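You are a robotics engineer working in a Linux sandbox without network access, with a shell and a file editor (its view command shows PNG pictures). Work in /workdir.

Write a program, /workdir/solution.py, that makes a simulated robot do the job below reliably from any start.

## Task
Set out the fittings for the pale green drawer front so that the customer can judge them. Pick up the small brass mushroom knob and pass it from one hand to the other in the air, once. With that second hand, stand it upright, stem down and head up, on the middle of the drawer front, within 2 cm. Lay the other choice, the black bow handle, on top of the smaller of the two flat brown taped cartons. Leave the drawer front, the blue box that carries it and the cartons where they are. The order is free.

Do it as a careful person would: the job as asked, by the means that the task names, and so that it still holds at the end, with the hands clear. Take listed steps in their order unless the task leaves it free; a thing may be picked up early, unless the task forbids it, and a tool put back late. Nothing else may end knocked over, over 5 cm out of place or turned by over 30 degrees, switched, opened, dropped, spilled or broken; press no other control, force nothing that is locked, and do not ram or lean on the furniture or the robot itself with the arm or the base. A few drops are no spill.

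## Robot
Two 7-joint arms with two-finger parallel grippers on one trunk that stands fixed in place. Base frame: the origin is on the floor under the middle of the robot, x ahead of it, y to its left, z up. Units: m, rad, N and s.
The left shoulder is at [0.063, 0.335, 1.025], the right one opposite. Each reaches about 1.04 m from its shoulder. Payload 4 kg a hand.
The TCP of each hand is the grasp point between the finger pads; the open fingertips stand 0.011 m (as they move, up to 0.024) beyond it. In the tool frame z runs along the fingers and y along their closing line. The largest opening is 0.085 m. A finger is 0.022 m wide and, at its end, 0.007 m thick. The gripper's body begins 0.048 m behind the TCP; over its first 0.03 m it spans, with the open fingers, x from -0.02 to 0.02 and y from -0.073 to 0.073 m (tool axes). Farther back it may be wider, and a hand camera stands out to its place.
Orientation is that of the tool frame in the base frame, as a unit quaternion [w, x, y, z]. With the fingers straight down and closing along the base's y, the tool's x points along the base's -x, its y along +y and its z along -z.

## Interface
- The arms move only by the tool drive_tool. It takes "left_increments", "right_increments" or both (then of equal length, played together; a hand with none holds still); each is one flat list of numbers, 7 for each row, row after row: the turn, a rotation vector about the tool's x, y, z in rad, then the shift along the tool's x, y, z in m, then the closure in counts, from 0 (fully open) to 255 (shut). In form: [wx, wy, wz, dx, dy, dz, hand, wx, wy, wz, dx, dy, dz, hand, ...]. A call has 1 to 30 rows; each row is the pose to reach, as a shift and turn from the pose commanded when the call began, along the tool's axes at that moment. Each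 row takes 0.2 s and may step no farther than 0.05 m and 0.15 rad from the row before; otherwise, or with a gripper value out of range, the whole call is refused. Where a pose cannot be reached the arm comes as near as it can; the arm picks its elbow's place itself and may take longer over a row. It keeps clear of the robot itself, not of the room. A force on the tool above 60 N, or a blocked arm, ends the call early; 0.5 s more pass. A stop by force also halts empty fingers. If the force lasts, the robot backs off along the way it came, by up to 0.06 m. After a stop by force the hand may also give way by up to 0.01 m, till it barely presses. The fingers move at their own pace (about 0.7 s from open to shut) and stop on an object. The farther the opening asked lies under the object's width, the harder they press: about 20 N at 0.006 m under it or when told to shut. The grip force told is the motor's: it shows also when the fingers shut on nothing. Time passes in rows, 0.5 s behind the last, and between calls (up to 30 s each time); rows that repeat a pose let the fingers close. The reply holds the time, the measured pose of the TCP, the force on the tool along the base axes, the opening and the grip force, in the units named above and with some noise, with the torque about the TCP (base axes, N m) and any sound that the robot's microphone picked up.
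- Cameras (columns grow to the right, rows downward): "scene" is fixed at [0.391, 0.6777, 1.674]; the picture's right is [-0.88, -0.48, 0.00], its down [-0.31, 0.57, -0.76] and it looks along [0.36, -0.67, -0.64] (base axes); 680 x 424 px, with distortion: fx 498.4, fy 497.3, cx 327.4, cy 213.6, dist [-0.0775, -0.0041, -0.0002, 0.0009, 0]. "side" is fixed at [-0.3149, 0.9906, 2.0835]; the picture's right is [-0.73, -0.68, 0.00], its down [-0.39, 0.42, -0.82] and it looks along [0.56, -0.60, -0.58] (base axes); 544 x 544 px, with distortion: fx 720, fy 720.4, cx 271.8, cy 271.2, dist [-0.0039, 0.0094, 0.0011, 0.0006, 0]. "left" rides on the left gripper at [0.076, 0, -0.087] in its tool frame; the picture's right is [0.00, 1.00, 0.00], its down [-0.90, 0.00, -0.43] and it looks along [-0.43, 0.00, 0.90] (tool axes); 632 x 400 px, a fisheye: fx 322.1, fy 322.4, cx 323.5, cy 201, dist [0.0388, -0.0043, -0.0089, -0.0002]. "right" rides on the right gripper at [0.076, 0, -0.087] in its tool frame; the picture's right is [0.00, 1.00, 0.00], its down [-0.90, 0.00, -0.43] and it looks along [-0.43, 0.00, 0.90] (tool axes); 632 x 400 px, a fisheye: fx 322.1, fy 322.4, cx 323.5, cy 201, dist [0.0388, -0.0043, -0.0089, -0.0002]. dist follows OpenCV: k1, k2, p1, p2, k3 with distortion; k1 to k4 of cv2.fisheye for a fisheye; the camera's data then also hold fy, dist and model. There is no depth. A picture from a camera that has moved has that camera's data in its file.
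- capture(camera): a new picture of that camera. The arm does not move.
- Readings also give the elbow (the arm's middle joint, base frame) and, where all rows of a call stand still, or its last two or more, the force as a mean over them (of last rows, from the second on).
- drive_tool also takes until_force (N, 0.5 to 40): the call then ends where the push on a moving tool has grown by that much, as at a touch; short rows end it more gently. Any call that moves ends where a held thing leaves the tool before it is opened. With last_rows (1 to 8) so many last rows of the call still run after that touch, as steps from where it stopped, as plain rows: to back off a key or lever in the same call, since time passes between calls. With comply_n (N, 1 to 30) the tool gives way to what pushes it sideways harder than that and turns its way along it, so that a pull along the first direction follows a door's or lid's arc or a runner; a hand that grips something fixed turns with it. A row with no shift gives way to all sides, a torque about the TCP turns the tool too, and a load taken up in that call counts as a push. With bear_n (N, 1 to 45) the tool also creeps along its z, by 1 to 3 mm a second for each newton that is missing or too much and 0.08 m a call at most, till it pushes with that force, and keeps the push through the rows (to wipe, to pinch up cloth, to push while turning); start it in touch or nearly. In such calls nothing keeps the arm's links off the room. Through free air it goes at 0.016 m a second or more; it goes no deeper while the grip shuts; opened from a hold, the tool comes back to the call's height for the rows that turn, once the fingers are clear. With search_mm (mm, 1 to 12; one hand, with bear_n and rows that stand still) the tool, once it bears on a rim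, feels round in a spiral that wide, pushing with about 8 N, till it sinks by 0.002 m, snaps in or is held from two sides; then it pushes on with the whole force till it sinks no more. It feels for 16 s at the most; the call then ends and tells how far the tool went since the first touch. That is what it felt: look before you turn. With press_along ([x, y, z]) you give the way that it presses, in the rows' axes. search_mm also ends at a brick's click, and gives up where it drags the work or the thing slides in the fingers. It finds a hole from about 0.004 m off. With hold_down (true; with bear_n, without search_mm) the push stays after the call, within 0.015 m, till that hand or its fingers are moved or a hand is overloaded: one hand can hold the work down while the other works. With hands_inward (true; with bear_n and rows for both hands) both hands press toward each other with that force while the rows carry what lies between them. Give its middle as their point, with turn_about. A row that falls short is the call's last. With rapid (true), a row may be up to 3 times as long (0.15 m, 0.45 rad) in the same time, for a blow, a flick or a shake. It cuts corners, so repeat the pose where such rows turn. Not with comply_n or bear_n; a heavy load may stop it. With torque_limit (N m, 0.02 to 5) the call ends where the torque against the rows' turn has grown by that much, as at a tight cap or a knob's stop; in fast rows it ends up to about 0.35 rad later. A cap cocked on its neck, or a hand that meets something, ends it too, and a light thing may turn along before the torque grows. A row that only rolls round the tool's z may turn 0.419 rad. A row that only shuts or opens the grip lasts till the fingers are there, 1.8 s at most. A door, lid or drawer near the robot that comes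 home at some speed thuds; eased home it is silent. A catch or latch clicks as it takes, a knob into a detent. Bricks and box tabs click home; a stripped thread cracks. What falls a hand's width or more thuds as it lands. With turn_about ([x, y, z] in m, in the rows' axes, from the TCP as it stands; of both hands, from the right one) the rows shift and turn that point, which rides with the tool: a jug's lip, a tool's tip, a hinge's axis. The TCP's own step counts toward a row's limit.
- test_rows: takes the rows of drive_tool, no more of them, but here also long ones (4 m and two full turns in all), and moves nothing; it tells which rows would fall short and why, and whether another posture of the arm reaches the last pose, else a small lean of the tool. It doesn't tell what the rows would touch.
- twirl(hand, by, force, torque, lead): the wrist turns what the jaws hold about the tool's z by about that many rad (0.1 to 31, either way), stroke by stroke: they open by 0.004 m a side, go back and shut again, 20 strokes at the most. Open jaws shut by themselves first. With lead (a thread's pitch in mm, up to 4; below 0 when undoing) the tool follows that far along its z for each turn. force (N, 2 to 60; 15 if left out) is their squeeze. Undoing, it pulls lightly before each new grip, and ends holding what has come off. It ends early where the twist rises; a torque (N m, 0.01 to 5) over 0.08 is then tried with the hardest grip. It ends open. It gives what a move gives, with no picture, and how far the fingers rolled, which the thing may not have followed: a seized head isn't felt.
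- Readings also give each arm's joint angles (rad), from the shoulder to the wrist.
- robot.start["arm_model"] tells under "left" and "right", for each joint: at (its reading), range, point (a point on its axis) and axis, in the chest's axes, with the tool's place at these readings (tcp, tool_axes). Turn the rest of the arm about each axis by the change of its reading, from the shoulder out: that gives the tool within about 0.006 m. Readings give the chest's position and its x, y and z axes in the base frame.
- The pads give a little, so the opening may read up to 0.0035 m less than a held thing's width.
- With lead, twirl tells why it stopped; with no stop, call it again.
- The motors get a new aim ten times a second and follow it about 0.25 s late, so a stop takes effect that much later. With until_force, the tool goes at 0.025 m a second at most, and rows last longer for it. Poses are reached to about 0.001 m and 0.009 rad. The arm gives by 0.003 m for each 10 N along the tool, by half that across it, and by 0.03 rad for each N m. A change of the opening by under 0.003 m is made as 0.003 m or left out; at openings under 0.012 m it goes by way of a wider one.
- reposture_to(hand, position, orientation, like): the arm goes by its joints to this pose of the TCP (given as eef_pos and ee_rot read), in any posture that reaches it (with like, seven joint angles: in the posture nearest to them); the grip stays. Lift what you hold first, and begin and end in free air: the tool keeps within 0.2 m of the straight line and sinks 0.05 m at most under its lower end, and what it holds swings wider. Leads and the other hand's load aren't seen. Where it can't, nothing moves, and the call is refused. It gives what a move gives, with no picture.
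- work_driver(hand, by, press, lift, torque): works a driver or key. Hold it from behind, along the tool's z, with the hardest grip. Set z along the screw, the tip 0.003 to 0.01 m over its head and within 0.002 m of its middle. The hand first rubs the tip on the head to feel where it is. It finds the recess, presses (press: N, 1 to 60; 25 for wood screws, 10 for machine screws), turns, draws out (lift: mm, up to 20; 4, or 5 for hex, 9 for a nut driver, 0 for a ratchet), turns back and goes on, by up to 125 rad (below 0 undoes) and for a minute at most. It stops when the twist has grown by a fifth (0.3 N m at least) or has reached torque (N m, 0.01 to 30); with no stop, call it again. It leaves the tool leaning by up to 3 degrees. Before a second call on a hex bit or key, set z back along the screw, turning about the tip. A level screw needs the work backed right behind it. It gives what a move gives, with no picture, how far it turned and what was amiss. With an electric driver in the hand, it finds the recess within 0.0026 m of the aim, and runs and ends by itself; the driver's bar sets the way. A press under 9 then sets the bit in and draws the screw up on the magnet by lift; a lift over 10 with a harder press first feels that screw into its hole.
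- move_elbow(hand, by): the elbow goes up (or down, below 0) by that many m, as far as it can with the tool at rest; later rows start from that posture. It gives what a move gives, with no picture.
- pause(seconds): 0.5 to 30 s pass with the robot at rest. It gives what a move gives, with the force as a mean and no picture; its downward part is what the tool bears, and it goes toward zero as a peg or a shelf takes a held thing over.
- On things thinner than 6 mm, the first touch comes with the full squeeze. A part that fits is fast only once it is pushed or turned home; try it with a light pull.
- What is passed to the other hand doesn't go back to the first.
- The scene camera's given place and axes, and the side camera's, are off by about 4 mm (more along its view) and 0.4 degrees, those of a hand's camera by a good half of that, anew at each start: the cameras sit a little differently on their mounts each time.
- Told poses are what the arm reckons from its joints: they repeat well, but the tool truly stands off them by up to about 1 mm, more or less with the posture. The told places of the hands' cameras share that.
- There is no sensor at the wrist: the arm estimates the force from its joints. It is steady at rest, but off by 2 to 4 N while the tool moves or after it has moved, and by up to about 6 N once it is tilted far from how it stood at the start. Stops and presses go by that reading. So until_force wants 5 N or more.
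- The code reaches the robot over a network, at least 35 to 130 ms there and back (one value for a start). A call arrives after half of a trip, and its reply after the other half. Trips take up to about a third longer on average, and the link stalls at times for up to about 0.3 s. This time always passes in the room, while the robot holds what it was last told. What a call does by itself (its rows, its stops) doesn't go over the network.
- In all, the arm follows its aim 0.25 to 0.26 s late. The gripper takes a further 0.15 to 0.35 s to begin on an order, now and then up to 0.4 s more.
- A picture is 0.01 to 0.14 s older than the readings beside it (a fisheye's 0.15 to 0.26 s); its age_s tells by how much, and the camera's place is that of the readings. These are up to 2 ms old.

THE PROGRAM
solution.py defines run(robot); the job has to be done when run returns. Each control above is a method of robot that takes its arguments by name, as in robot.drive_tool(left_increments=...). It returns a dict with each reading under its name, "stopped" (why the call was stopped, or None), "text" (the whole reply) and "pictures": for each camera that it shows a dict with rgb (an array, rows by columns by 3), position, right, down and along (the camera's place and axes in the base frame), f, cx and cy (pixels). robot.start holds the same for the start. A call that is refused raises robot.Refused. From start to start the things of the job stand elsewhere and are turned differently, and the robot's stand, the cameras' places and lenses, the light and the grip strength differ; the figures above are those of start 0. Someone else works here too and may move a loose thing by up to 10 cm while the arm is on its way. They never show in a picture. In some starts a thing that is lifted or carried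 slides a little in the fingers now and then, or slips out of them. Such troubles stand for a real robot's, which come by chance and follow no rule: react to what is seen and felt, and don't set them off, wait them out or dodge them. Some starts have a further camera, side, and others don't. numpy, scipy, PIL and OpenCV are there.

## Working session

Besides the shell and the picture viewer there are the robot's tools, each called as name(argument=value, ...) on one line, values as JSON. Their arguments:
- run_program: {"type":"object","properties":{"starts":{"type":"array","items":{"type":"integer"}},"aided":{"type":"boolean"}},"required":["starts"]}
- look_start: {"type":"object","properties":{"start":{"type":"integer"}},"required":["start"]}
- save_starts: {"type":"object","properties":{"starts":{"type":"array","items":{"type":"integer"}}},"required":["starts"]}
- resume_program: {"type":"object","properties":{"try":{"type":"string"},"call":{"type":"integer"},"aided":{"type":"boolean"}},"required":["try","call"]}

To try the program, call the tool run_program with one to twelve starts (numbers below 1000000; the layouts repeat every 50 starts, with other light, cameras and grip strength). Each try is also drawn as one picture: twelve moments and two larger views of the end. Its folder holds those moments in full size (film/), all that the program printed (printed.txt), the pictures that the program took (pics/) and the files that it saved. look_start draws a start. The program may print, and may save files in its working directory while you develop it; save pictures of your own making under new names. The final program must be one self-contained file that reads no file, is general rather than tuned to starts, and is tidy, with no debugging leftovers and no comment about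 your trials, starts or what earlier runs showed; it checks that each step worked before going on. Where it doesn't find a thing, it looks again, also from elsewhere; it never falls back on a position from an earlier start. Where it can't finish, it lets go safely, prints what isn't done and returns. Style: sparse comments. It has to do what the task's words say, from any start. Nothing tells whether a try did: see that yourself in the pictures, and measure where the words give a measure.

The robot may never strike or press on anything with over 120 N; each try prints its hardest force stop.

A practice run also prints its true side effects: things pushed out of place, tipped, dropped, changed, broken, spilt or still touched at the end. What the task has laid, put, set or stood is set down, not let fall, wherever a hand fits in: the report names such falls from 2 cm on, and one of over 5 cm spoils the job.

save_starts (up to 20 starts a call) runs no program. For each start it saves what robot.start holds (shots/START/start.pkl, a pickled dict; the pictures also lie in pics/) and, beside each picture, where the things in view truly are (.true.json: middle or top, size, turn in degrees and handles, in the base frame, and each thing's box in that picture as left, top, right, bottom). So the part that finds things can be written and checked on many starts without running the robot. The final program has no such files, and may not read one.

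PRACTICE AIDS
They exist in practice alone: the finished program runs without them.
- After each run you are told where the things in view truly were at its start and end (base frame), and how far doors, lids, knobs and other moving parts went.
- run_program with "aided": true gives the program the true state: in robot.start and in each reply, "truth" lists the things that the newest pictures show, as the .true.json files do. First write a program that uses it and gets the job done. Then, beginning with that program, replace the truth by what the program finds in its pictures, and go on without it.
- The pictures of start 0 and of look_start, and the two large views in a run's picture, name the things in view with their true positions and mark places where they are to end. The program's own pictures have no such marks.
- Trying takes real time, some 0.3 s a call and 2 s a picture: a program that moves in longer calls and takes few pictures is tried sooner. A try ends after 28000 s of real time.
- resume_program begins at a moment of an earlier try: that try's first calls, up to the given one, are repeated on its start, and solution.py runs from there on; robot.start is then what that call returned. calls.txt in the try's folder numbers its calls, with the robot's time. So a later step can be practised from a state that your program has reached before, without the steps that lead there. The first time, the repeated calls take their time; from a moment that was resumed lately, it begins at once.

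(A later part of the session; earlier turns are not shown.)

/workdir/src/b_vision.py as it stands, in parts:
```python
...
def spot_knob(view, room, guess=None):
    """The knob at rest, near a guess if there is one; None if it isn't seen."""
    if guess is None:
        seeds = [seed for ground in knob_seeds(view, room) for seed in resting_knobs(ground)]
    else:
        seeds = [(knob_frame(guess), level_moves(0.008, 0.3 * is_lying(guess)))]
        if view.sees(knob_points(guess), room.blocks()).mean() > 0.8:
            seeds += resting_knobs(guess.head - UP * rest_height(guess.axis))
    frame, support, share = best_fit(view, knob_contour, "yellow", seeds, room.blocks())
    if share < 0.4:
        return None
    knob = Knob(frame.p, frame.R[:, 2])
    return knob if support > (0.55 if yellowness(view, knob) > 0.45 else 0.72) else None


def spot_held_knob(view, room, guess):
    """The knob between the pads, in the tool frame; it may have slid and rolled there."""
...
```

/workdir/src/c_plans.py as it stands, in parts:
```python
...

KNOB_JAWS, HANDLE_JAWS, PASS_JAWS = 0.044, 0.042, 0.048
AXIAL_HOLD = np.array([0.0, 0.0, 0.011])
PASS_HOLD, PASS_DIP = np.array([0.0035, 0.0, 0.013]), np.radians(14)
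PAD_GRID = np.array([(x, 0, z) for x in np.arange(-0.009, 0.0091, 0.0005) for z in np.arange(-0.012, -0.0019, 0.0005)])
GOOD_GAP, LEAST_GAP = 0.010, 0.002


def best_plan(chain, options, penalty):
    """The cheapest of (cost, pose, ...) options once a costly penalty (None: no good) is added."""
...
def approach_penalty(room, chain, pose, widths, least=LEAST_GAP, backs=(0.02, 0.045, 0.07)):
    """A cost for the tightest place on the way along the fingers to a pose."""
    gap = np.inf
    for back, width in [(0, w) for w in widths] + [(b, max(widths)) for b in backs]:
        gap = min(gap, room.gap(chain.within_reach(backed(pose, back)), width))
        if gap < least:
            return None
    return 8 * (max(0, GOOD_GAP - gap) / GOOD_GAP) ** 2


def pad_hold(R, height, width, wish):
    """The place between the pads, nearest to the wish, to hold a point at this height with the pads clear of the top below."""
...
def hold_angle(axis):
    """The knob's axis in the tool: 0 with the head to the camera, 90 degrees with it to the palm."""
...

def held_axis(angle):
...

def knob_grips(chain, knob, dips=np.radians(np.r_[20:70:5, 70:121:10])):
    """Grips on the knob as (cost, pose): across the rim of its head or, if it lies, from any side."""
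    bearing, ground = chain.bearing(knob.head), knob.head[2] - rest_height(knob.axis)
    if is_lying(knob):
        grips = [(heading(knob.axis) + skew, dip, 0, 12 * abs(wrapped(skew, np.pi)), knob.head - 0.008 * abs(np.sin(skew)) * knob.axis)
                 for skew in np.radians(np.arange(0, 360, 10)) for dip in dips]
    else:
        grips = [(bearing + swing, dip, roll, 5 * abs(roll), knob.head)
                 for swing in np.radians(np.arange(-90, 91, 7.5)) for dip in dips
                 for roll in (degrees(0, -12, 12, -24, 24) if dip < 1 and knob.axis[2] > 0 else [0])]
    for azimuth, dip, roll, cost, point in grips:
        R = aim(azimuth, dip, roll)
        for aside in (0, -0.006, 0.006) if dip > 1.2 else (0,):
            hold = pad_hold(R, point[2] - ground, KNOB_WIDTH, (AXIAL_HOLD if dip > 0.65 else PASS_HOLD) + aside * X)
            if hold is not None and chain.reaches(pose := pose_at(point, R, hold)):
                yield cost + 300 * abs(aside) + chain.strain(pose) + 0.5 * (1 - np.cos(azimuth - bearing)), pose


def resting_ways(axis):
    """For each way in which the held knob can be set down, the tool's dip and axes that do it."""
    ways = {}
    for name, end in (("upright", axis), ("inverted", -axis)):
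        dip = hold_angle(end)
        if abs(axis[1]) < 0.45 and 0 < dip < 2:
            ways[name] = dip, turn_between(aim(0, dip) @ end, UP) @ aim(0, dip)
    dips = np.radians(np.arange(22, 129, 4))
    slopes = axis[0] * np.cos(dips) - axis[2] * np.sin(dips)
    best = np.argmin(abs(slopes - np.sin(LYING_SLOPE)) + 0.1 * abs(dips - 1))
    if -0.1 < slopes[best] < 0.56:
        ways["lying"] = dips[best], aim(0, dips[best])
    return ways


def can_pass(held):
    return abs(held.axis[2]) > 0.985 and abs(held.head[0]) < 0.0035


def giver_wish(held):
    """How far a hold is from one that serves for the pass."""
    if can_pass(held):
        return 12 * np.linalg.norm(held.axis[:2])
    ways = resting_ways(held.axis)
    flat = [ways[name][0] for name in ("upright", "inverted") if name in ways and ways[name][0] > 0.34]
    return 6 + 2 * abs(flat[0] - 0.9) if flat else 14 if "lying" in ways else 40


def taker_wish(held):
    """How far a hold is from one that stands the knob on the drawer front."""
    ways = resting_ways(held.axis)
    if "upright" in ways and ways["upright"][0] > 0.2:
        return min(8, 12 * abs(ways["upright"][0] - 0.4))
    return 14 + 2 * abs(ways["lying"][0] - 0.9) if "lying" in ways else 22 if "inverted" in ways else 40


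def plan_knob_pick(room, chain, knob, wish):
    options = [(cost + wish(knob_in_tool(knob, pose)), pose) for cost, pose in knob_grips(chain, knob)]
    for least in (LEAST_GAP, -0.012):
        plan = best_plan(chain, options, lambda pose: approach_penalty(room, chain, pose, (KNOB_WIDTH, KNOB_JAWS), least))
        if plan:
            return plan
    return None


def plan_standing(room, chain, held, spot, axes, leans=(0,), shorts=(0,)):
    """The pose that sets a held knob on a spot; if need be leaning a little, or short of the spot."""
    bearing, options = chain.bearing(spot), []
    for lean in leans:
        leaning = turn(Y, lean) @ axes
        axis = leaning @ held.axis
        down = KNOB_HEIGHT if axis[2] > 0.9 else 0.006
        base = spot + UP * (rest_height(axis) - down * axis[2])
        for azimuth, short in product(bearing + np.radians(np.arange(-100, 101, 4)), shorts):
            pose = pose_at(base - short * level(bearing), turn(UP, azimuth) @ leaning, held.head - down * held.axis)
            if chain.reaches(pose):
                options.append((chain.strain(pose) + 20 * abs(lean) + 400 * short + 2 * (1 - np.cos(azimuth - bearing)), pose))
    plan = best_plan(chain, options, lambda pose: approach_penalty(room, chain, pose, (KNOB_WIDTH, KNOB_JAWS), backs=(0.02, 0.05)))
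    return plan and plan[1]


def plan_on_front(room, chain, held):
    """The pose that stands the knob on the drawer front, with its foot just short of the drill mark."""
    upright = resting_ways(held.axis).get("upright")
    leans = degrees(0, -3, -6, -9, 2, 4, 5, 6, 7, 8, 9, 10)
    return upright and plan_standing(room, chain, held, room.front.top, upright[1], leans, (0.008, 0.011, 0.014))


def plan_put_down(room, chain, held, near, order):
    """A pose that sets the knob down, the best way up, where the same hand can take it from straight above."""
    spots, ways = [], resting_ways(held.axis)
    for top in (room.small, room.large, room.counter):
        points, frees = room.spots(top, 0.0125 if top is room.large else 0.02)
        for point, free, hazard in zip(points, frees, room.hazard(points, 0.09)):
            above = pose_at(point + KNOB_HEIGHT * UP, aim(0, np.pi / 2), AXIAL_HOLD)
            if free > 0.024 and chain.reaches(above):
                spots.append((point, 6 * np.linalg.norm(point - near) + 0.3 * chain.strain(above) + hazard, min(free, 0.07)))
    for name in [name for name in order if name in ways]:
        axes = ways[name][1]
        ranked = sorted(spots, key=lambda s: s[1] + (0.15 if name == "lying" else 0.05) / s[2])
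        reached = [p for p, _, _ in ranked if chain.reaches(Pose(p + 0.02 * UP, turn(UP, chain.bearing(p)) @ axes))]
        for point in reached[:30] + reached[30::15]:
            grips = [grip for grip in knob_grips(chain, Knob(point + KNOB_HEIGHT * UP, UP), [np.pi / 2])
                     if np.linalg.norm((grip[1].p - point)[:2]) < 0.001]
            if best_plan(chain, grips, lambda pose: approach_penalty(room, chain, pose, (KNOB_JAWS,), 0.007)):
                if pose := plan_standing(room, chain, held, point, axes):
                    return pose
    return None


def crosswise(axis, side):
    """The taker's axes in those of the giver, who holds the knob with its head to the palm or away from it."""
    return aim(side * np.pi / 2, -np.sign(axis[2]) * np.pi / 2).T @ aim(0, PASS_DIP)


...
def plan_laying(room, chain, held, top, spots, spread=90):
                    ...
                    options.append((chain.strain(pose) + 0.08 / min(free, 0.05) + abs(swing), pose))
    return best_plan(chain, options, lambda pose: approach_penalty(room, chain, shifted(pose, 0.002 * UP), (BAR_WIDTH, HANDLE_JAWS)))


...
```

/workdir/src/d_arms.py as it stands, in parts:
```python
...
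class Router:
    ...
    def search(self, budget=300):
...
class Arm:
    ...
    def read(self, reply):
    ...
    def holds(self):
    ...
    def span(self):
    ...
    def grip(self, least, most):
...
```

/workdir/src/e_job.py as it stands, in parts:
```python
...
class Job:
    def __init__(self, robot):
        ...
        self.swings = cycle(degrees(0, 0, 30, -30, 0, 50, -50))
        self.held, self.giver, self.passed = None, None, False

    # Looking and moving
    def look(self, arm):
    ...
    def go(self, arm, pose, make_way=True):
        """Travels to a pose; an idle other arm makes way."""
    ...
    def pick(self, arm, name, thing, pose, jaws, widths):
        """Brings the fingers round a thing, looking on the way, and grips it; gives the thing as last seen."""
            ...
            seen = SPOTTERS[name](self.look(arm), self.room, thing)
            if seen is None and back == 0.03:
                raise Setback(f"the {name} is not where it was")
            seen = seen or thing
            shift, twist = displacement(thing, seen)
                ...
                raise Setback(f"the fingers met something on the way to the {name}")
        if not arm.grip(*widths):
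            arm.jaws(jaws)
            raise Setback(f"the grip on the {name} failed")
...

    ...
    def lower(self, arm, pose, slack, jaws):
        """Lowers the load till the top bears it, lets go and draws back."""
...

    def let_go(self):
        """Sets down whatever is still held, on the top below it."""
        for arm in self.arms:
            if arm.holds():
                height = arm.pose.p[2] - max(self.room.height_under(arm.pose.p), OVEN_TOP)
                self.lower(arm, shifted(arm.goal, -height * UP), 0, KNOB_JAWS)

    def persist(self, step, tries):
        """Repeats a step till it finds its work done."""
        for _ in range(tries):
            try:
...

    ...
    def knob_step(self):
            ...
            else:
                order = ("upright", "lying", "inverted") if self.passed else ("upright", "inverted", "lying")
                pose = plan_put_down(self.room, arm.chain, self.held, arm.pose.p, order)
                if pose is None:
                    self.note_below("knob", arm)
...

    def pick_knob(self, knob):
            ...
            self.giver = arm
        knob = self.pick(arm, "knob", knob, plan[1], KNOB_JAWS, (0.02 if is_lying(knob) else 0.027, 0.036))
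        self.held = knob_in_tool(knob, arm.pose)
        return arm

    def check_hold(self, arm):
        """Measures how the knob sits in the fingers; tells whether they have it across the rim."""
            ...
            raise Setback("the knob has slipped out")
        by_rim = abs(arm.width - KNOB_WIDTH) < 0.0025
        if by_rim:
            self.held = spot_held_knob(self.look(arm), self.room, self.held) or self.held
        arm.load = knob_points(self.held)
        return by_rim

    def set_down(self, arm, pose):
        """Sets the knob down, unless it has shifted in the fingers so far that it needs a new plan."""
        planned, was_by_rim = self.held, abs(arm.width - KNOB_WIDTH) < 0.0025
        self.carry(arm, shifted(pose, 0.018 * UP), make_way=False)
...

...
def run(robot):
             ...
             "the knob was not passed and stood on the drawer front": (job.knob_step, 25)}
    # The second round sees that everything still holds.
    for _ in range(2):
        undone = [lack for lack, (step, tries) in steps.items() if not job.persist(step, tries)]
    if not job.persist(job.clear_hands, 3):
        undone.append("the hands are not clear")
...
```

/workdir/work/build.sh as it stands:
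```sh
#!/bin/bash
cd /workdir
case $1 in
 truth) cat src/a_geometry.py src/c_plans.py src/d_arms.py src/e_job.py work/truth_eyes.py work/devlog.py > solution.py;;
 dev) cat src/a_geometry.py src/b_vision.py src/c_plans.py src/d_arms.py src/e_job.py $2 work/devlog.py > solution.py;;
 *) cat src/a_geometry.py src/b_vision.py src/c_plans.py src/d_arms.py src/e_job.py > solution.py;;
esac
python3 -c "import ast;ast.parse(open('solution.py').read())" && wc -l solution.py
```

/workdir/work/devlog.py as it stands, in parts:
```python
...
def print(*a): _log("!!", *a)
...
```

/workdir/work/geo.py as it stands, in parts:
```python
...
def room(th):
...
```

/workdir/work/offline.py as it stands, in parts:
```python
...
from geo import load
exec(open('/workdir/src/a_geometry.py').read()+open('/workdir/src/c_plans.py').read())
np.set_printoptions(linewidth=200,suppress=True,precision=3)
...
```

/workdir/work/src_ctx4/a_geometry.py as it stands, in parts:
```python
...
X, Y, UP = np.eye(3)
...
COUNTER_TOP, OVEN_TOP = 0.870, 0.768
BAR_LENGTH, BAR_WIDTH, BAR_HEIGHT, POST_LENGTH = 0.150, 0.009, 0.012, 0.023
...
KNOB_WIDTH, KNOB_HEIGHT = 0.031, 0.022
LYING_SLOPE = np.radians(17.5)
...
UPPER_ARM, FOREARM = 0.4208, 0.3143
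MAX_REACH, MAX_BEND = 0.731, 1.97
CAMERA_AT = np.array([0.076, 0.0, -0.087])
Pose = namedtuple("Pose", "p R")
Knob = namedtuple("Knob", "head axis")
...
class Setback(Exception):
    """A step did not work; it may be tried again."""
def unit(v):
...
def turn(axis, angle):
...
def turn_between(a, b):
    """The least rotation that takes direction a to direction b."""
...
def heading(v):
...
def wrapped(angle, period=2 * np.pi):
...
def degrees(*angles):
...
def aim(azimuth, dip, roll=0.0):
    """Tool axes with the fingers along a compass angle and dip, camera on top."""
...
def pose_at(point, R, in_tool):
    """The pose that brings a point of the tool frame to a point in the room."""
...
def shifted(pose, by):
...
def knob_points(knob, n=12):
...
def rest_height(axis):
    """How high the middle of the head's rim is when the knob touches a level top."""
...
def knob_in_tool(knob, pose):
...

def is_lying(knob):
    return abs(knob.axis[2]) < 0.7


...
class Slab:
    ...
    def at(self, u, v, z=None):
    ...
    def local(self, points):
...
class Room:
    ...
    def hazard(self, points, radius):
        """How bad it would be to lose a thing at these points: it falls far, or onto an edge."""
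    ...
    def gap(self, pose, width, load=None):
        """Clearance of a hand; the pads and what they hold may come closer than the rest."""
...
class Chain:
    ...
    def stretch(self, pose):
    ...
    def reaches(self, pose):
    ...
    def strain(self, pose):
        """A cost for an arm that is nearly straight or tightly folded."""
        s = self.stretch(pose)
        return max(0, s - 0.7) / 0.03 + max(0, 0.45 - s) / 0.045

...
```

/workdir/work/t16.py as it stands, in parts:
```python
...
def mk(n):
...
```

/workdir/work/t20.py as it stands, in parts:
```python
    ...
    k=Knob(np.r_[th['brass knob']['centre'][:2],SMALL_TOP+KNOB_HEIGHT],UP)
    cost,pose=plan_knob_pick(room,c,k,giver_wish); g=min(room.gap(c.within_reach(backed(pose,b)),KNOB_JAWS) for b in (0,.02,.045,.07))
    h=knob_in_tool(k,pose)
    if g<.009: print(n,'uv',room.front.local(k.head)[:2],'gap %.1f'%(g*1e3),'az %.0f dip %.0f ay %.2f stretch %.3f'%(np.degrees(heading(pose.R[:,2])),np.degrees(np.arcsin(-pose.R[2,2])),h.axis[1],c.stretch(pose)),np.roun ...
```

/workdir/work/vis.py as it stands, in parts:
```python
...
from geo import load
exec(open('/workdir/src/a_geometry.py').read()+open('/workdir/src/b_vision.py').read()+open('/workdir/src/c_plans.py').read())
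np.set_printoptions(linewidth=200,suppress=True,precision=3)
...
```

```bash
cd /workdir; sed 's/ q \[[^]]*\]//; s/; the commanded.*//' runs/015_start1/dev.txt | grep -v "capture" | cut -c1-170 | sed -n '12,48p'
```

```text
13 t30 R route<go<look_at 6 [0.617, -0.418, 1.224] w85.0 F [0.6, 0.1, -2.4]   
14 t33 R route<go<look_at 8 [0.637, -0.47, 0.991] w85.0 F [-1.8, -0.1, -0.6]   
   spot_handle  at [ 0.75  -0.509  0.876] yaw -175 | err [ 0.8 -0.8  0. ] | true [0.749, -0.508, 0.876] tilt 0 yaw -175.0 [[1.43 1.  ]]
16 t36 R jaws<pick 1 [0.638, -0.47, 0.991] w42.5 F [-1.7, 0.1, -0.6]   cpu 1.5
17 t37 R route<go<pick 4 [0.689, -0.502, 0.946] w42.5 F [0.2, -1.6, -1.5]   
   spot_handle guess at [ 0.75  -0.508  0.876] yaw -175 | err [ 0.8 -0.1  0. ] | true [0.749, -0.508, 0.876] tilt 0 yaw -175.0 [[1.41 1.  ]]
19 t39 R line<pick 5 [0.717, -0.499, 0.917] w42.5 F [-1.9, 0.2, -0.6]   
   spot_handle guess None | true [0.711, -0.599, 0.876] tilt 0 yaw -172.0 [[0.19 0.78]]
21 t41 R touch<pick 9 [0.738, -0.497, 0.896] w42.5 F [-2.6, -1.5, 0.8]   
   spot_handle guess None | true [0.711, -0.599, 0.876] tilt 0 yaw -172.0 [[0.17 0.78]]
23 t44 R jaws<grip<pick 1 [0.738, -0.497, 0.896] w0.0 F [-2.6, -1.5, 0.7]   
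24 t44 R grip<pick 2 [0.738, -0.497, 0.896] w0.0 F [-2.6, -1.6, 0.8]   
25 t46 R jaws<pick 1 [0.738, -0.497, 0.896] w42.5 F [-2.6, -1.6, 0.8]   
!! Setback: the grip on the handle failed
26 t48 R withdraw<back_off 8 [0.703, -0.5, 0.932] w42.5 F [-0.4, -0.9, -1.6]   
27 t50 R route<go<look_at 4 [0.634, -0.47, 0.997] w42.5 F [-0.6, -1.0, -1.7]   
   spot_handle  at [ 0.712 -0.6    0.876] yaw -173 | err [ 0.8 -1.4  0. ] | true [0.711, -0.599, 0.876] tilt 0 yaw -172.0 [[1.34 1.  ]]
29 t53 R route<go<pick 5 [0.651, -0.581, 0.946] w42.5 F [0.6, -1.3, -0.9]   cpu 1.7
   spot_handle guess at [ 0.712 -0.599  0.876] yaw -172 | err [1.2 0.  0. ] | true [0.711, -0.599, 0.876] tilt 0 yaw -172.0 [[1.42 0.82]]
31 t55 R line<pick 6 [0.679, -0.583, 0.918] w42.5 F [0.1, -1.0, -1.6]   
   spot_handle guess at [ 0.712 -0.6    0.876] yaw -173 | err [ 1.3 -0.5  0. ] | true [0.711, -0.599, 0.876] tilt 0 yaw -172.0 [[1.34 0.83]]
33 t57 R touch<pick 9 [0.7, -0.586, 0.896] w42.5 F [-2.6, -1.2, 0.1]   
   spot_handle guess at [ 0.713 -0.599  0.876] yaw -172 | err [2.3 0.3 0. ] | true [0.711, -0.599, 0.876] tilt 0 yaw -172.0 [[1.38 0.66]]
35 t58 R touch<pick 2 [0.701, -0.586, 0.897] w42.5 F [-2.8, -1.7, -0.2]   
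36 t60 R jaws<grip<pick 1 [0.701, -0.586, 0.897] w9.4 F [-0.7, -1.3, 0.5]   
37 t61 R grip<pick 2 [0.701, -0.586, 0.897] w9.0 F [-0.6, -1.4, 1.3]   
38 t63 R line<carry<lay_handle 5 [0.701, -0.586, 0.915] w0.0 F [-1.2, -0.4, -2.7] STOP stopped in row 5 (right hand): the held thing left the tool
!! Setback: right hand: stopped in row 5 (right hand): the held thing left the tool
40 t66 R withdraw<back_off 8 [0.666, -0.581, 0.95] w0.0 F [1.3, -1.1, -1.8]   
41 t68 R jaws<look_at<search_views<search 1 [0.666, -0.581, 0.95] w44.1 F [1.3, -0.9, -1.9]   
42 t69 R route<go<look_at 4 [0.599, -0.544, 1.002] w44.1 F [-1.5, -0.7, -0.3]   
   spot_handle  at [ 0.71  -0.6    0.876] yaw 173 | err [ 1.4 -2.   0. ] | true [0.709, -0.598, 0.876] tilt 0 yaw 174.0 [[1.44 1.  ]]
44 t72 R jaws<pick 1 [0.6, -0.544, 1.002] w41.0 F [-1.4, -0.7, -0.2]   
45 t74 R route<go<pick 4 [0.651, -0.582, 0.945] w41.0 F [-1.0, -1.3, -0.8]   
   off 1.5 mm 0.003 rad
   spot_handle guess at [ 0.71  -0.599  0.876] yaw 173 | err [ 0.5 -0.9  0. ] | true [0.709, -0.598, 0.876] tilt 0 yaw 174.0 [[1.41 1.  ]]
47 t75 R line<pick 5 [0.679, -0.584, 0.917] w41.0 F [-1.4, -1.0, -1.4]   
```

```bash
cd /workdir; cat > work/ed.py <<'E'
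def sub(path, old, new, n=1):
    s=open(path).read(); assert s.count(old)>=1,(path,old); assert n==0 or s.count(old)==n,(path,old,s.count(old)); open(path,'w').write(s.replace(old,new))
def between(path, a, b, new):
    s=open(path).read(); i=s.index(a); j=s.index(b,i+1) if b else len(s); open(path,'w').write(s[:i]+new+s[j:])
G,V,P,A,J=('/workdir/src/%s.py'%n for n in ('a_geometry','b_vision','c_plans','d_arms','e_job'))
E
cd work; python3 - <<'E'
from ed import *
sub(G,"MAX_REACH, MAX_BEND = 0.731, 1.97","MAX_REACH, MAX_BEND = 0.733, 1.97")
sub(G,"return max(0, s - 0.7) / 0.03 + max(0, 0.45 - s) / 0.045","return max(0, s - 0.7) / 0.03 + max(0, s - 0.728) / 0.004 + max(0, 0.45 - s) / 0.045")
sub(G,'''def is_lying(knob):''','''def rim_width(held):
    """The opening of pads that have the knob across the rim of its head."""
    return KNOB_WIDTH * np.linalg.norm(held.axis[[0, 2]])


def is_lying(knob):''')
sub(P,"KNOB_JAWS, HANDLE_JAWS, PASS_JAWS = 0.044, 0.042, 0.048","KNOB_JAWS, TIGHT_JAWS, HANDLE_JAWS, PASS_JAWS = 0.044, 0.038, 0.042, 0.048")
sub(P,"AXIAL_HOLD = np.array([0.0, 0.0, 0.011])","AXIAL_HOLD, SLANT_HOLD, TIP_HOLD = np.array([(0, 0, 0.011), (0.002, 0, 0.013), (-0.003, 0, 0.017)])")
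between(P,"def knob_grips(","def resting_ways(",'''def knob_grips(chain, knob, dips=np.radians(np.r_[20:70:5, 70:121:10])):
    """Grips on the knob as (cost, pose): across the rim of its head or, if it lies, from any side."""
    bearing, ground = chain.bearing(knob.head), knob.head[2] - rest_height(knob.axis)
    if is_lying(knob):
        grips = [(heading(knob.axis) + skew, dip, 0, 12 * abs(wrapped(skew, np.pi)), knob.head - 0.008 * abs(np.sin(skew)) * knob.axis)
                 for skew in np.radians(np.arange(0, 360, 10)) for dip in dips]
    else:
        grips = [(bearing + swing, dip, roll, 6 * abs(roll), knob.head)
                 for swing in np.radians(np.arange(-90, 91, 6)) for dip in dips
                 for roll in (degrees(0, -15, 15, -30, 30) if dip < 1 and knob.axis[2] > 0 else [0])]
    for azimuth, dip, roll, cost, point in grips:
        R = aim(azimuth, dip, roll)
        if dip > 1.2:
            wishes = [(0, AXIAL_HOLD), (1.8, AXIAL_HOLD + 0.006 * X), (1.8, AXIAL_HOLD - 0.006 * X)]
        else:
            wishes = [(0, AXIAL_HOLD if dip > 0.65 else SLANT_HOLD), (3, TIP_HOLD)]
        for extra, wish in wishes:
            hold = pad_hold(R, point[2] - ground, KNOB_WIDTH, wish)
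            if hold is not None and chain.reaches(pose := pose_at(point, R, hold)):
                yield cost + extra + chain.strain(pose) + 0.5 * (1 - np.cos(azimuth - bearing)), pose


''')
sub(P,"abs(axis[1]) < 0.45","abs(axis[1]) < 0.47")
between(P,"def plan_knob_pick(","def plan_standing(",'''def plan_knob_pick(room, chain, knob, wish):
    """The best grip on the knob as (cost, pose, opening); in a tight corner the hand may brush what is near."""
    options = [(cost + wish(knob_in_tool(knob, pose)), pose) for cost, pose in knob_grips(chain, knob)]
    options = [(cost + 2 * (jaws < KNOB_JAWS), pose, jaws) for cost, pose in options for jaws in (KNOB_JAWS, TIGHT_JAWS)]
    for least in (LEAST_GAP, -0.008):
        if plan := best_plan(chain, options, lambda pose, jaws: approach_penalty(room, chain, pose, (jaws, KNOB_WIDTH), least)):
            return plan
    return None


''')
sub(P,'''    plan = best_plan(chain, options, lambda pose: approach_penalty(room, chain, pose, (KNOB_WIDTH, KNOB_JAWS), backs=(0.02, 0.05)))''',
'''    plan = best_plan(chain, options, lambda pose: approach_penalty(room, chain, pose, (KNOB_JAWS, KNOB_WIDTH), backs=(0.02, 0.05)))''')
sub(P,"    leans = degrees(0, -3, -6, -9, 2, 4, 5, 6, 7, 8, 9, 10)\n","    leans = np.radians(np.r_[-9:0:3, 0:11:0.6])\n")
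between(P,"def plan_put_down(","def crosswise(",'''def plan_put_down(room, chain, held, near, order):
    """A pose that sets the knob down, the best way up, where the same hand can take it as steeply as may be."""
    ways, places = resting_ways(held.axis), []
    for top in (room.small, room.large, room.counter):
        points, frees = room.spots(top, 0.0125 if top is room.large else 0.02)
        costs = 6 * np.linalg.norm(points - near, axis=1) + room.hazard(points, 0.09)
        places += [(point, cost, min(free, 0.07)) for point, cost, free in zip(points, costs, frees) if free > 0.024]
    for dip, name in product(degrees(90, 60, 30), [name for name in order if name in ways]):
        spots = []
        for point, cost, free in places:
            bearing = chain.bearing(point)
            regrip = pose_at(point + KNOB_HEIGHT * UP, aim(bearing, dip), AXIAL_HOLD)
            if chain.reaches(regrip) and chain.reaches(Pose(point + 0.02 * UP, turn(UP, bearing) @ ways[name])):
                spots.append((cost + 0.3 * chain.strain(regrip) + (0.15 if name == "lying" else 0.05) / free, point))
        spots = [point for _, point in sorted(spots, key=lambda spot: spot[0])]
        for point in spots[:30] + spots[30::15]:
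            head = point + KNOB_HEIGHT * UP
            regrips = [(abs(swing), pose_at(head, aim(chain.bearing(point) + swing, dip), AXIAL_HOLD)) for swing in degrees(*range(-90, 91, 6))]
            if best_plan(chain, regrips, lambda pose: approach_penalty(room, chain, pose, (KNOB_JAWS,), 0.007)):
                if pose := plan_standing(room, chain, held, point, ways[name], degrees(0, 4, 8)):
                    return pose
    return None


''')
between(P,"def resting_ways(","def can_pass(",'''def resting_ways(axis):
    """For each way in which the held knob can be set down, the tool's axes that do it."""
    ways = {}
    for name, end in (("upright", axis), ("inverted", -axis)):
        dip = hold_angle(end)
        if abs(axis[1]) < 0.47 and 0 < dip < 2:
            ways[name] = turn_between(aim(0, dip) @ end, UP) @ aim(0, dip)
    dips = np.radians(np.arange(22, 129, 4))
    slopes = axis[0] * np.cos(dips) - axis[2] * np.sin(dips)
    best = np.argmin(abs(slopes - np.sin(LYING_SLOPE)) + 0.1 * abs(dips - 1))
    if -0.1 < slopes[best] < 0.56:
        ways["lying"] = aim(0, dips[best])
    return ways


def resting_dips(axis):
    return {name: np.arctan2(-R[2, 2], R[0, 2]) for name, R in resting_ways(axis).items()}


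''')
between(P,"def giver_wish(","def plan_knob_pick(",'''def giver_wish(held):
    """How far a hold is from one that serves for the pass."""
    if can_pass(held):
        return 12 * np.linalg.norm(held.axis[:2])
    dips = resting_dips(held.axis)
    flat = max(dips.get("upright", 0), dips.get("inverted", 0))
    return 6 + 2 * abs(flat - 0.9) if flat > 0.34 else 14 if "lying" in dips else 40


def taker_wish(held):
    """How far a hold is from one that stands the knob on the drawer front."""
    dips = resting_dips(held.axis)
    if dips.get("upright", 0) > 0.2:
        return min(8, 12 * abs(dips["upright"] - 0.4))
    return 14 + 2 * abs(dips["lying"] - 0.9) if "lying" in dips else 22 if "inverted" in dips else 40


''')
between(P,"def plan_on_front(","def plan_put_down(",'''def plan_on_front(room, chain, held):
    """The pose that stands the knob on the drawer front, with its foot just short of the drill mark."""
    ways, leans = resting_ways(held.axis), np.radians(np.r_[-9:0:3, 0:11:0.6])
    if "upright" not in ways:
        return None
    return plan_standing(room, chain, held, room.front.top, ways["upright"], leans, (0.008, 0.011, 0.014))


''')
sub(P,"(BAR_WIDTH, HANDLE_JAWS)","(HANDLE_JAWS, BAR_WIDTH)",2)
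sub(P,'''    for back, width in [(0, w) for w in widths] + [(b, max(widths)) for b in backs]:''','''    for back, width in [(0, w) for w in widths] + [(b, widths[0]) for b in backs]:''')
# job
sub(J,'''        self.held, self.giver, self.passed = None, None, False
''','''        self.held, self.giver, self.passed, self.doubted = None, None, False, False
''')
sub(J,'''            if seen is None and back == 0.03:
                raise Setback(f"the {name} is not where it was")
''','''            if seen is None and (back == 0.03 or not self.doubted):
                self.doubted = back != 0.03
                raise Setback(f"the {name} is not where it was")
''')
sub(J,'''        if not arm.grip(*widths):
''','''        self.doubted = False
        if not arm.grip(*widths):
''')
between(J,"    def let_go(self):","    def persist(",'''    def let_go(self):
        """Sets down whatever is still held, as far down as the hand is free to go."""
        for arm in self.arms:
            if arm.holds():
                pose, least = arm.goal, min(0.003, self.room.gap(arm.goal, arm.span(), arm.load) - 0.001)
                while pose.p[2] > OVEN_TOP and self.room.gap(shifted(pose, -0.002 * UP), arm.span(), arm.load) > least:
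                    pose = shifted(pose, -0.002 * UP)
                self.lower(arm, pose, 0, KNOB_JAWS)

''')
sub(J,'''        knob = self.pick(arm, "knob", knob, plan[1], KNOB_JAWS, (0.02 if is_lying(knob) else 0.027, 0.036))
''','''        _, pose, jaws = plan
        knob = self.pick(arm, "knob", knob, pose, jaws, (max(0.02, rim_width(knob_in_tool(knob, pose)) - 0.004), 0.036))
''')
sub(J,'''        by_rim = abs(arm.width - KNOB_WIDTH) < 0.0025
        if by_rim:
            self.held = spot_held_knob(self.look(arm), self.room, self.held) or self.held
        arm.load = knob_points(self.held)
        return by_rim
''','''        if by_rim := self.has_rim(arm):
            self.held = spot_held_knob(self.look(arm), self.room, self.held) or self.held
        arm.load = knob_points(self.held)
        return by_rim
''')
sub(J,'''    def check_hold(self, arm):''','''    def has_rim(self, arm):
        return rim_width(self.held) - 0.0025 < arm.width < KNOB_WIDTH + 0.0025 and abs(self.held.axis[1]) < 0.5

    def check_hold(self, arm):''')
sub(J,"planned, was_by_rim = self.held, abs(arm.width - KNOB_WIDTH) < 0.0025","planned, was_by_rim = self.held, self.has_rim(arm)")
between(J,"    # The second round","    if not job.persist(job.clear_hands",'''    undone = [lack for lack, step in steps.items() if not job.persist(*step)]
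    # What was done is looked at once more, and mended if it no longer holds.
    undone += [lack for lack, step in steps.items() if lack not in undone and not job.persist(*step)]
''')
E
sed -i 's/cost,pose=plan_knob_pick(room,c,k,giver_wish); g=min(room.gap(c.within_reach(backed(pose,b)),KNOB_JAWS)/t0=time.time(); cost,pose,jw=plan_knob_pick(room,c,k,giver_wish); g=min(room.gap(c.within_reach(backed(pose,b)),jw)/; s/np.round(h.head\*1e3,1),flush/np.round(h.head*1e3,1),jw,round(time.time()-t0,1),flush/' t20.py; time python3 t20.py; cat offline.py | head -50
```

```text
6 uv [0.138 0.122] gap 5.6 az -48 dip 25 ay 0.00 stretch 0.709 [ 2. -0. 13.] 0.044 0.5
24 uv [0.15  0.083] gap -2.5 az -44 dip 30 ay 0.43 stretch 0.718 [-3.  0. 17.] 0.044 2.7
25 uv [0.132 0.122] gap 4.6 az -47 dip 25 ay 0.00 stretch 0.711 [ 2.  0. 13.] 0.044 0.8
32 uv [0.137 0.121] gap 4.9 az -20 dip 45 ay 0.35 stretch 0.717 [-1.5  0.  12.7] 0.044 1.4
39 uv [0.146 0.135] gap 8.3 az -34 dip 25 ay 0.00 stretch 0.697 [ 2.  0. 13.] 0.044 0.4
import sys,time; sys.path.insert(0,'/workdir/work')
from geo import load
exec(open('/workdir/src/a_geometry.py').read()+open('/workdir/src/c_plans.py').read())
np.set_printoptions(linewidth=200,suppress=True,precision=3)
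def desc(room,ch,pose,w):
    z=pose.R[:,2]; return 'az%4d dip%3d roll%3d st%.3f gap%4.1f'%(np.degrees(heading(-pose.R[:,1])-np.pi/2+np.pi)%360-180,np.degrees(np.arctan2(-z[2],pose.R[2,0])),np.degrees(np.arcsin(pose.R[2,1])),ch.stretch(pose),1e3*room.gap(pose,w))
def true_handle(t):
    a=level(np.radians(t['yaw'])); n=np.cross(UP,a); return Handle(np.array(t['centre'])-.0115*n,a,n)
if __name__=='__main__':
 for i in eval(sys.argv[1]):
    s,th=load(i); D=th['drawer front']; room=Room(Slab((*D['centre'][:2],FRONT_TOP),np.radians(D['yaw']),FRONT_SIZE,.018)); ch={h:Chain(s,h) for h in HANDS}
    if 'k' in sys.argv[2]:
        K=Knob(np.array(th['brass knob']['centre'])+.009*UP,UP); t0=time.time()
        g,t=('right','left') if i==29 else ('left','right')
        pk=plan_knob_pick(room,ch[g],K,giver_wish); t1=time.time()
        if not pk: print(i,'NO PICK'); continue
        held=knob_in_tool(K,pk[1])
        rg=plan_put_down(room,ch[g],held,K.head,['upright']); t2=time.time()
        ps=plan_pass(room,ch[g],ch[t],-UP); t3=time.time();ps2=plan_pass(room,ch[g],ch[t],UP)
        pl=plan_on_front(room,ch[t],Knob(PASS_HOLD,held_axis(PASS_DIP))); t4=time.time()
        print(i,'K',room.front.local(K.head)[:2],desc(room,ch[g],pk[1],KNOB_JAWS),'| rg',rg and room.front.local(rg.p+rg.R@held.head)[:2],'| pass',[ps and (room.front.local(ps[0].p+ps[0].R@AXIAL_HOLD)[[0,2]]) for ps in (ps,ps2)],'| place',pl and desc(room,ch[t],pl,KNOB_JAWS),pl and '%.0f'%(1e3*np.linalg.norm(room.front.local(pl.p+pl.R@PASS_HOLD)[:2])),'t',np.diff([t0,t1,t2,t3,t4]).round(0),flush=True)
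    if 'h' in sys.argv[2]:
        H=true_handle(th['bow handle']); t0=time.time(); c=ch['right']
        pk=plan_handle_pick(room,c,H); t1=time.time()
        if not pk: print(i,'NO HANDLE PICK', H.bar, np.degrees(wrapped(heading(H.along)-c.bearing(H.bar),np.pi)), np.linalg.norm((H.bar-c.shoulder)[:2])); continue
        held=handle_in_tool(H,pk[1]); pl=plan_laying(room,c,held,room.small,free_spots(room,room.small,.03,.015)); t2=time.time()
        print(i,'H r%.2f rel%4d'%(np.linalg.norm((H.bar-c.shoulder)[:2]),np.degrees(wrapped(heading(H.along)-c.bearing(H.bar),np.pi))),desc(room,c,pk[1],HANDLE_JAWS),'| lay',pl and (desc(room,c,pl[1],HANDLE_JAWS),room.front.local(pl[1].p)[:2],round(pl[0],1)),np.diff([t0,t1,t2]).round(0),flush=True)
real	0m27.992s
user	0m27.959s
sys	0m0.103s
```

```bash
cd /workdir/work; export OMP_NUM_THREADS=1; (python3 offline.py "range(0,50,2)" k > o1.txt 2>&1 &) ; python3 offline.py "range(1,50,2)" k > o2.txt 2>&1; sleep 8; cat o1.txt o2.txt | sort -n | grep -i "none\|NO \|error\|^29 \|^24 \|^0 \|^12 " | cut -c1-260; cat o1.txt o2.txt | wc -l; cat > t22.py <<'E'
from t16 import *
arms,room,th=mk(29); c=arms['left'].chain
for x,z,a in ((4.8,14.3,15),(7,13,14),(3.5,11,12),(9,13,14)):
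  held=Knob(np.array([x,0,z])/1e3,unit(held_axis(np.radians(a))+.04*Y))
  p=plan_on_front(room,c,held); print(x,z,p and (round(c.stretch(p),4),round(room.gap(p,.031),4),round(np.degrees(np.arcsin(-p.R[2,2])),1),room.front.local(p.p+p.R@(held.head-.022*held.axis))))
for a in (15,50,93,-20):
  t0=time.time(); held=Knob(PASS_HOLD,held_axis(np.radians(a))); p=plan_put_down(room,c,held,room.front.at(-.05,0),("upright","lying","inverted"))
  print(a,p and (room.front.local(p.p),np.degrees(np.arcsin(-p.R[2,2])),(p.R@held.axis)[2]),time.time()-t0)
E
python3 t22.py; cd ..; work/build.sh dev
```

```text
0 K [0.105 0.151] az -30 dip 35 roll  0 st0.702 gap11.7 | rg [-0.127  0.229] | pass [array([-0.02 ,  0.065]), array([-0.02 ,  0.065])] | place az  55 dip 14 roll  0 st0.655 gap10.7 8 t [0. 0. 0. 1.]
12 K [0.105 0.229] az  12 dip 50 roll  0 st0.667 gap12.2 | rg [-0.063  0.177] | pass [array([-0.02 ,  0.065]), array([-0.02 ,  0.065])] | place az  52 dip 14 roll  0 st0.640 gap10.5 8 t [0. 0. 1. 1.]
24 K [0.15  0.083] az -27 dip 33 roll 25 st0.718 gap-2.2 | rg [-0.125  0.154] | pass [array([-0.02 ,  0.065]), array([-0.02 ,  0.065])] | place az  53 dip 14 roll  0 st0.597 gap 9.3 8 t [3. 0. 1. 1.]
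29 K [0.139 0.272] az  -3 dip 40 roll  0 st0.686 gap12.1 | rg [ 0.077 -0.183] | pass [array([-0.06 ,  0.065]), array([-0.06 ,  0.065])] | place az -53 dip 21 roll  0 st0.733 gap 5.5 11 t [0. 0. 2. 1.]
50
4.8 14.3 (np.float64(0.7328), np.float64(0.0035), np.float64(21.6), array([-0.011,  0.002,  0.001]))
7 13 (np.float64(0.733), np.float64(0.0028), np.float64(22.4), array([-0.014,  0.002,  0.001]))
3.5 11 (np.float64(0.7324), np.float64(0.0026), np.float64(21.0), array([-0.014,  0.002,  0.001]))
9 13 None
15 (array([-0.296, -0.268, -0.175]), np.float64(14.999999999999998), np.float64(1.0)) 0.28138136863708496
50 (array([-0.299, -0.274, -0.167]), np.float64(50.0), np.float64(1.0)) 0.2359476089477539
93 (array([-0.303, -0.266, -0.18 ]), np.float64(22.0), np.float64(0.32556815445715664)) 0.5204193592071533
-20 (array([-0.294, -0.278, -0.173]), np.float64(54.00000000000001), np.float64(0.2756373558169992)) 0.305042028427124
1727 solution.py
```

```bash
cd /workdir/work; python3 - <<'E'
from ed import *
sub(P,'''def plan_put_down(room, chain, held, near, order):
    """A pose that sets the knob down, the best way up, where the same hand can take it as steeply as may be."""''',
'''def plan_put_down(room, chain, held, near, stops):
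    """A pose that sets the knob down for a new grip; stops are (way up, dip of that grip), the best first."""''')
sub(P,'''    for dip, name in product(degrees(90, 60, 30), [name for name in order if name in ways]):
''','''    for name, dip in [(name, np.radians(dip)) for name, dip in stops if name in ways]:
''')
sub(P,'''GOOD_GAP, LEAST_GAP = 0.010, 0.002
''','''GOOD_GAP, LEAST_GAP = 0.010, 0.002
GIVER_STOPS = [(name, dip) for dip in (90, 30) for name in ("upright", "inverted", "lying")]
TAKER_STOPS = [("upright", 30)] + [(name, dip) for name in ("lying", "inverted") for dip in (90, 60, 30)]
''')
sub(J,'''                order = ("upright", "lying", "inverted") if self.passed else ("upright", "inverted", "lying")
                pose = plan_put_down(self.room, arm.chain, self.held, arm.pose.p, order)
''','''                pose = plan_put_down(self.room, arm.chain, self.held, arm.pose.p, TAKER_STOPS if self.passed else GIVER_STOPS)
''')
E
sed -i "s/\['upright'\]); t2/GIVER_STOPS); t2/" offline.py; sed -i 's/("upright","lying","inverted")/TAKER_STOPS/' t22.py; python3 t22.py | tail -4; cd ..; work/build.sh dev
cat > work/dig.sh <<'E'
#!/bin/bash
# digest of runs: setbacks, stops, odd fits
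for d in /workdir/runs/$1*; do echo "== $(basename $d) $(grep -o '^[0-9]* t[0-9]*' $d/dev.txt | tail -1)"; python3 - $d <<'P'
import sys,re
L=open(sys.argv[1]+'/dev.txt').read().split('\n'); n=''; out=[]
for l in L:
    m=re.match(r'(\d+) ',l)
    if m: n=m.group(1)
    if 'left the tool' in l and not l.startswith('!!'): out.append('%s slip %s %s %s'%(n,l.split()[2],l.split()[3][-22:],re.search(r'\[[^]]*\]',l).group(0)))
    elif l.startswith('!!') and 'left the tool' not in l and 'Done.' not in l: out.append(n+' '+l[3:90])
    elif 'NO ROUTE' in l and '0.011 ' in l: out.append(n+l[2:50])
    elif 'STOP' in l and 'changed by as much' not in l: out.append(n+' '+l[l.index('STOP'):][:70])
    elif (m:=re.search(r'\| err \[([^]]*)\]',l)) and max(abs(float(x)) for x in m.group(1).split())>3.5: out.append(n+' '+l.split()[0]+' err '+m.group(1))
    elif 'guess None' in l: out.append(n+' '+l.split()[0]+' guess None '+l[-14:])
print('; '.join(out)[:1500])
P
done
E
chmod +x work/dig.sh; work/dig.sh 015_start2; work/dig.sh 015_start1 | tail -2
```

```text
15 (array([-0.036,  0.177, -0.07 ]), np.float64(14.999999999999998), np.float64(1.0)) 0.12209844589233398
50 (array([-0.24 , -0.275, -0.167]), np.float64(50.0), np.float64(1.0)) 0.12184309959411621
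93 (array([-0.303, -0.266, -0.18 ]), np.float64(22.0), np.float64(0.32556815445715664)) 0.49352121353149414
-20 (array([-0.294, -0.278, -0.173]), np.float64(54.00000000000001), np.float64(0.2756373558169992)) 0.3199896812438965
1728 solution.py
== 015_start2 168 t351
10 spot_handle err -0.2  6.8  0. ; 25 slip R route<go<carry [0.503, -0.223, 0.976]; 82 slip L line<carry<pass_knob [0.693, 0.373, 0.97]; 103 slip L route<go<carry [0.746, 0.256, 1.087]; 127 NO ROUTE left 0.011 spacing 0.574 t5.4
== 015_start24 104 t240
9 spot_knob err 16.4 -1.7 -0.5; 40 Setback: the fingers met something on the way to the knob; 40 NO ROUTE left 0.011 spacing 0.420 t0.6; 68 spot_knob guess None  [[1.19 0.4 ]]; 97 NO ROUTE right 0.011 spacing 0.121 t4.8
== 015_start29 1116 t1624
9 spot_knob err  3.6 -0.6 -0.5; 26 slip R route<go<carry [0.284, -0.775, 0.986]; 59 slip R route<go<carry [0.801, -0.36, 1.022]; 78 NO ROUTE right 0.011 spacing 0.032 t2.2; 97 Setback: no place for the knob is within reach; 116 Setback: no place for the knob is within reach; 121 spot_knob err  7.9 -9.4 -0.5; 130 Setback: the fingers met something on the way to the knob; 143 Setback: the fingers met something on the way to the knob; 162 Setback: no place for the knob is within reach; 167 spot_knob err 0.3 7.3 0.5; 185 Setback: no place for the knob is within reach; 190 spot_knob err  1.2  6.7 -0.5; 208 Setback: no place for the knob is within reach; 213 spot_knob err  0.2  5.8 -0.5; 229 Setback: no place for the knob is within reach; 234 spot_knob err -0.7  6.2  0.5; 250 Setback: no place for the knob is within reach; 255 spot_knob err -1.2  6.6  0.5; 272 Setback: no place for the knob is within reach; 277 spot_knob err 0.1 4.1 0.5; 294 Setback: no place for the knob is within reach; 316 Setback: no place for the knob is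 within reach; 332 spot_held_knob err -1.   1.1  4.3; 338 Setback: no place for the knob is within reach; 360 Setback: no place for the knob is within reach; 365 spot_knob err -0.6  6.4 -0.5; 382 Setback: no place for the knob is within reach; 387 spot_knob err 1.  3.7 0.5; 404 Setback: no place for the knob is within reach; 409 spot_knob err 0.2 3.6 0.5; 427 Setback: no place for the knob is within reach; 432 spot_knob err -0.9  6.6  0.5; 449 Setback: no place
== 015_start12 128 t252
48 slip L route<go<carry [0.802, 0.486, 1.022]; 85 slip L line<carry<pass_knob [0.706, 0.455, 1.026]
```

```bash
cd /workdir/work; python3 - <<'E'
from ed import *
sub(V,"    if share < 0.4:\n        return None\n    knob = Knob","    if share < (0.4 if guess is None else 0.25):\n        return None\n    knob = Knob")
E
cd ..; work/build.sh dev
```

```text
1728 solution.py
```

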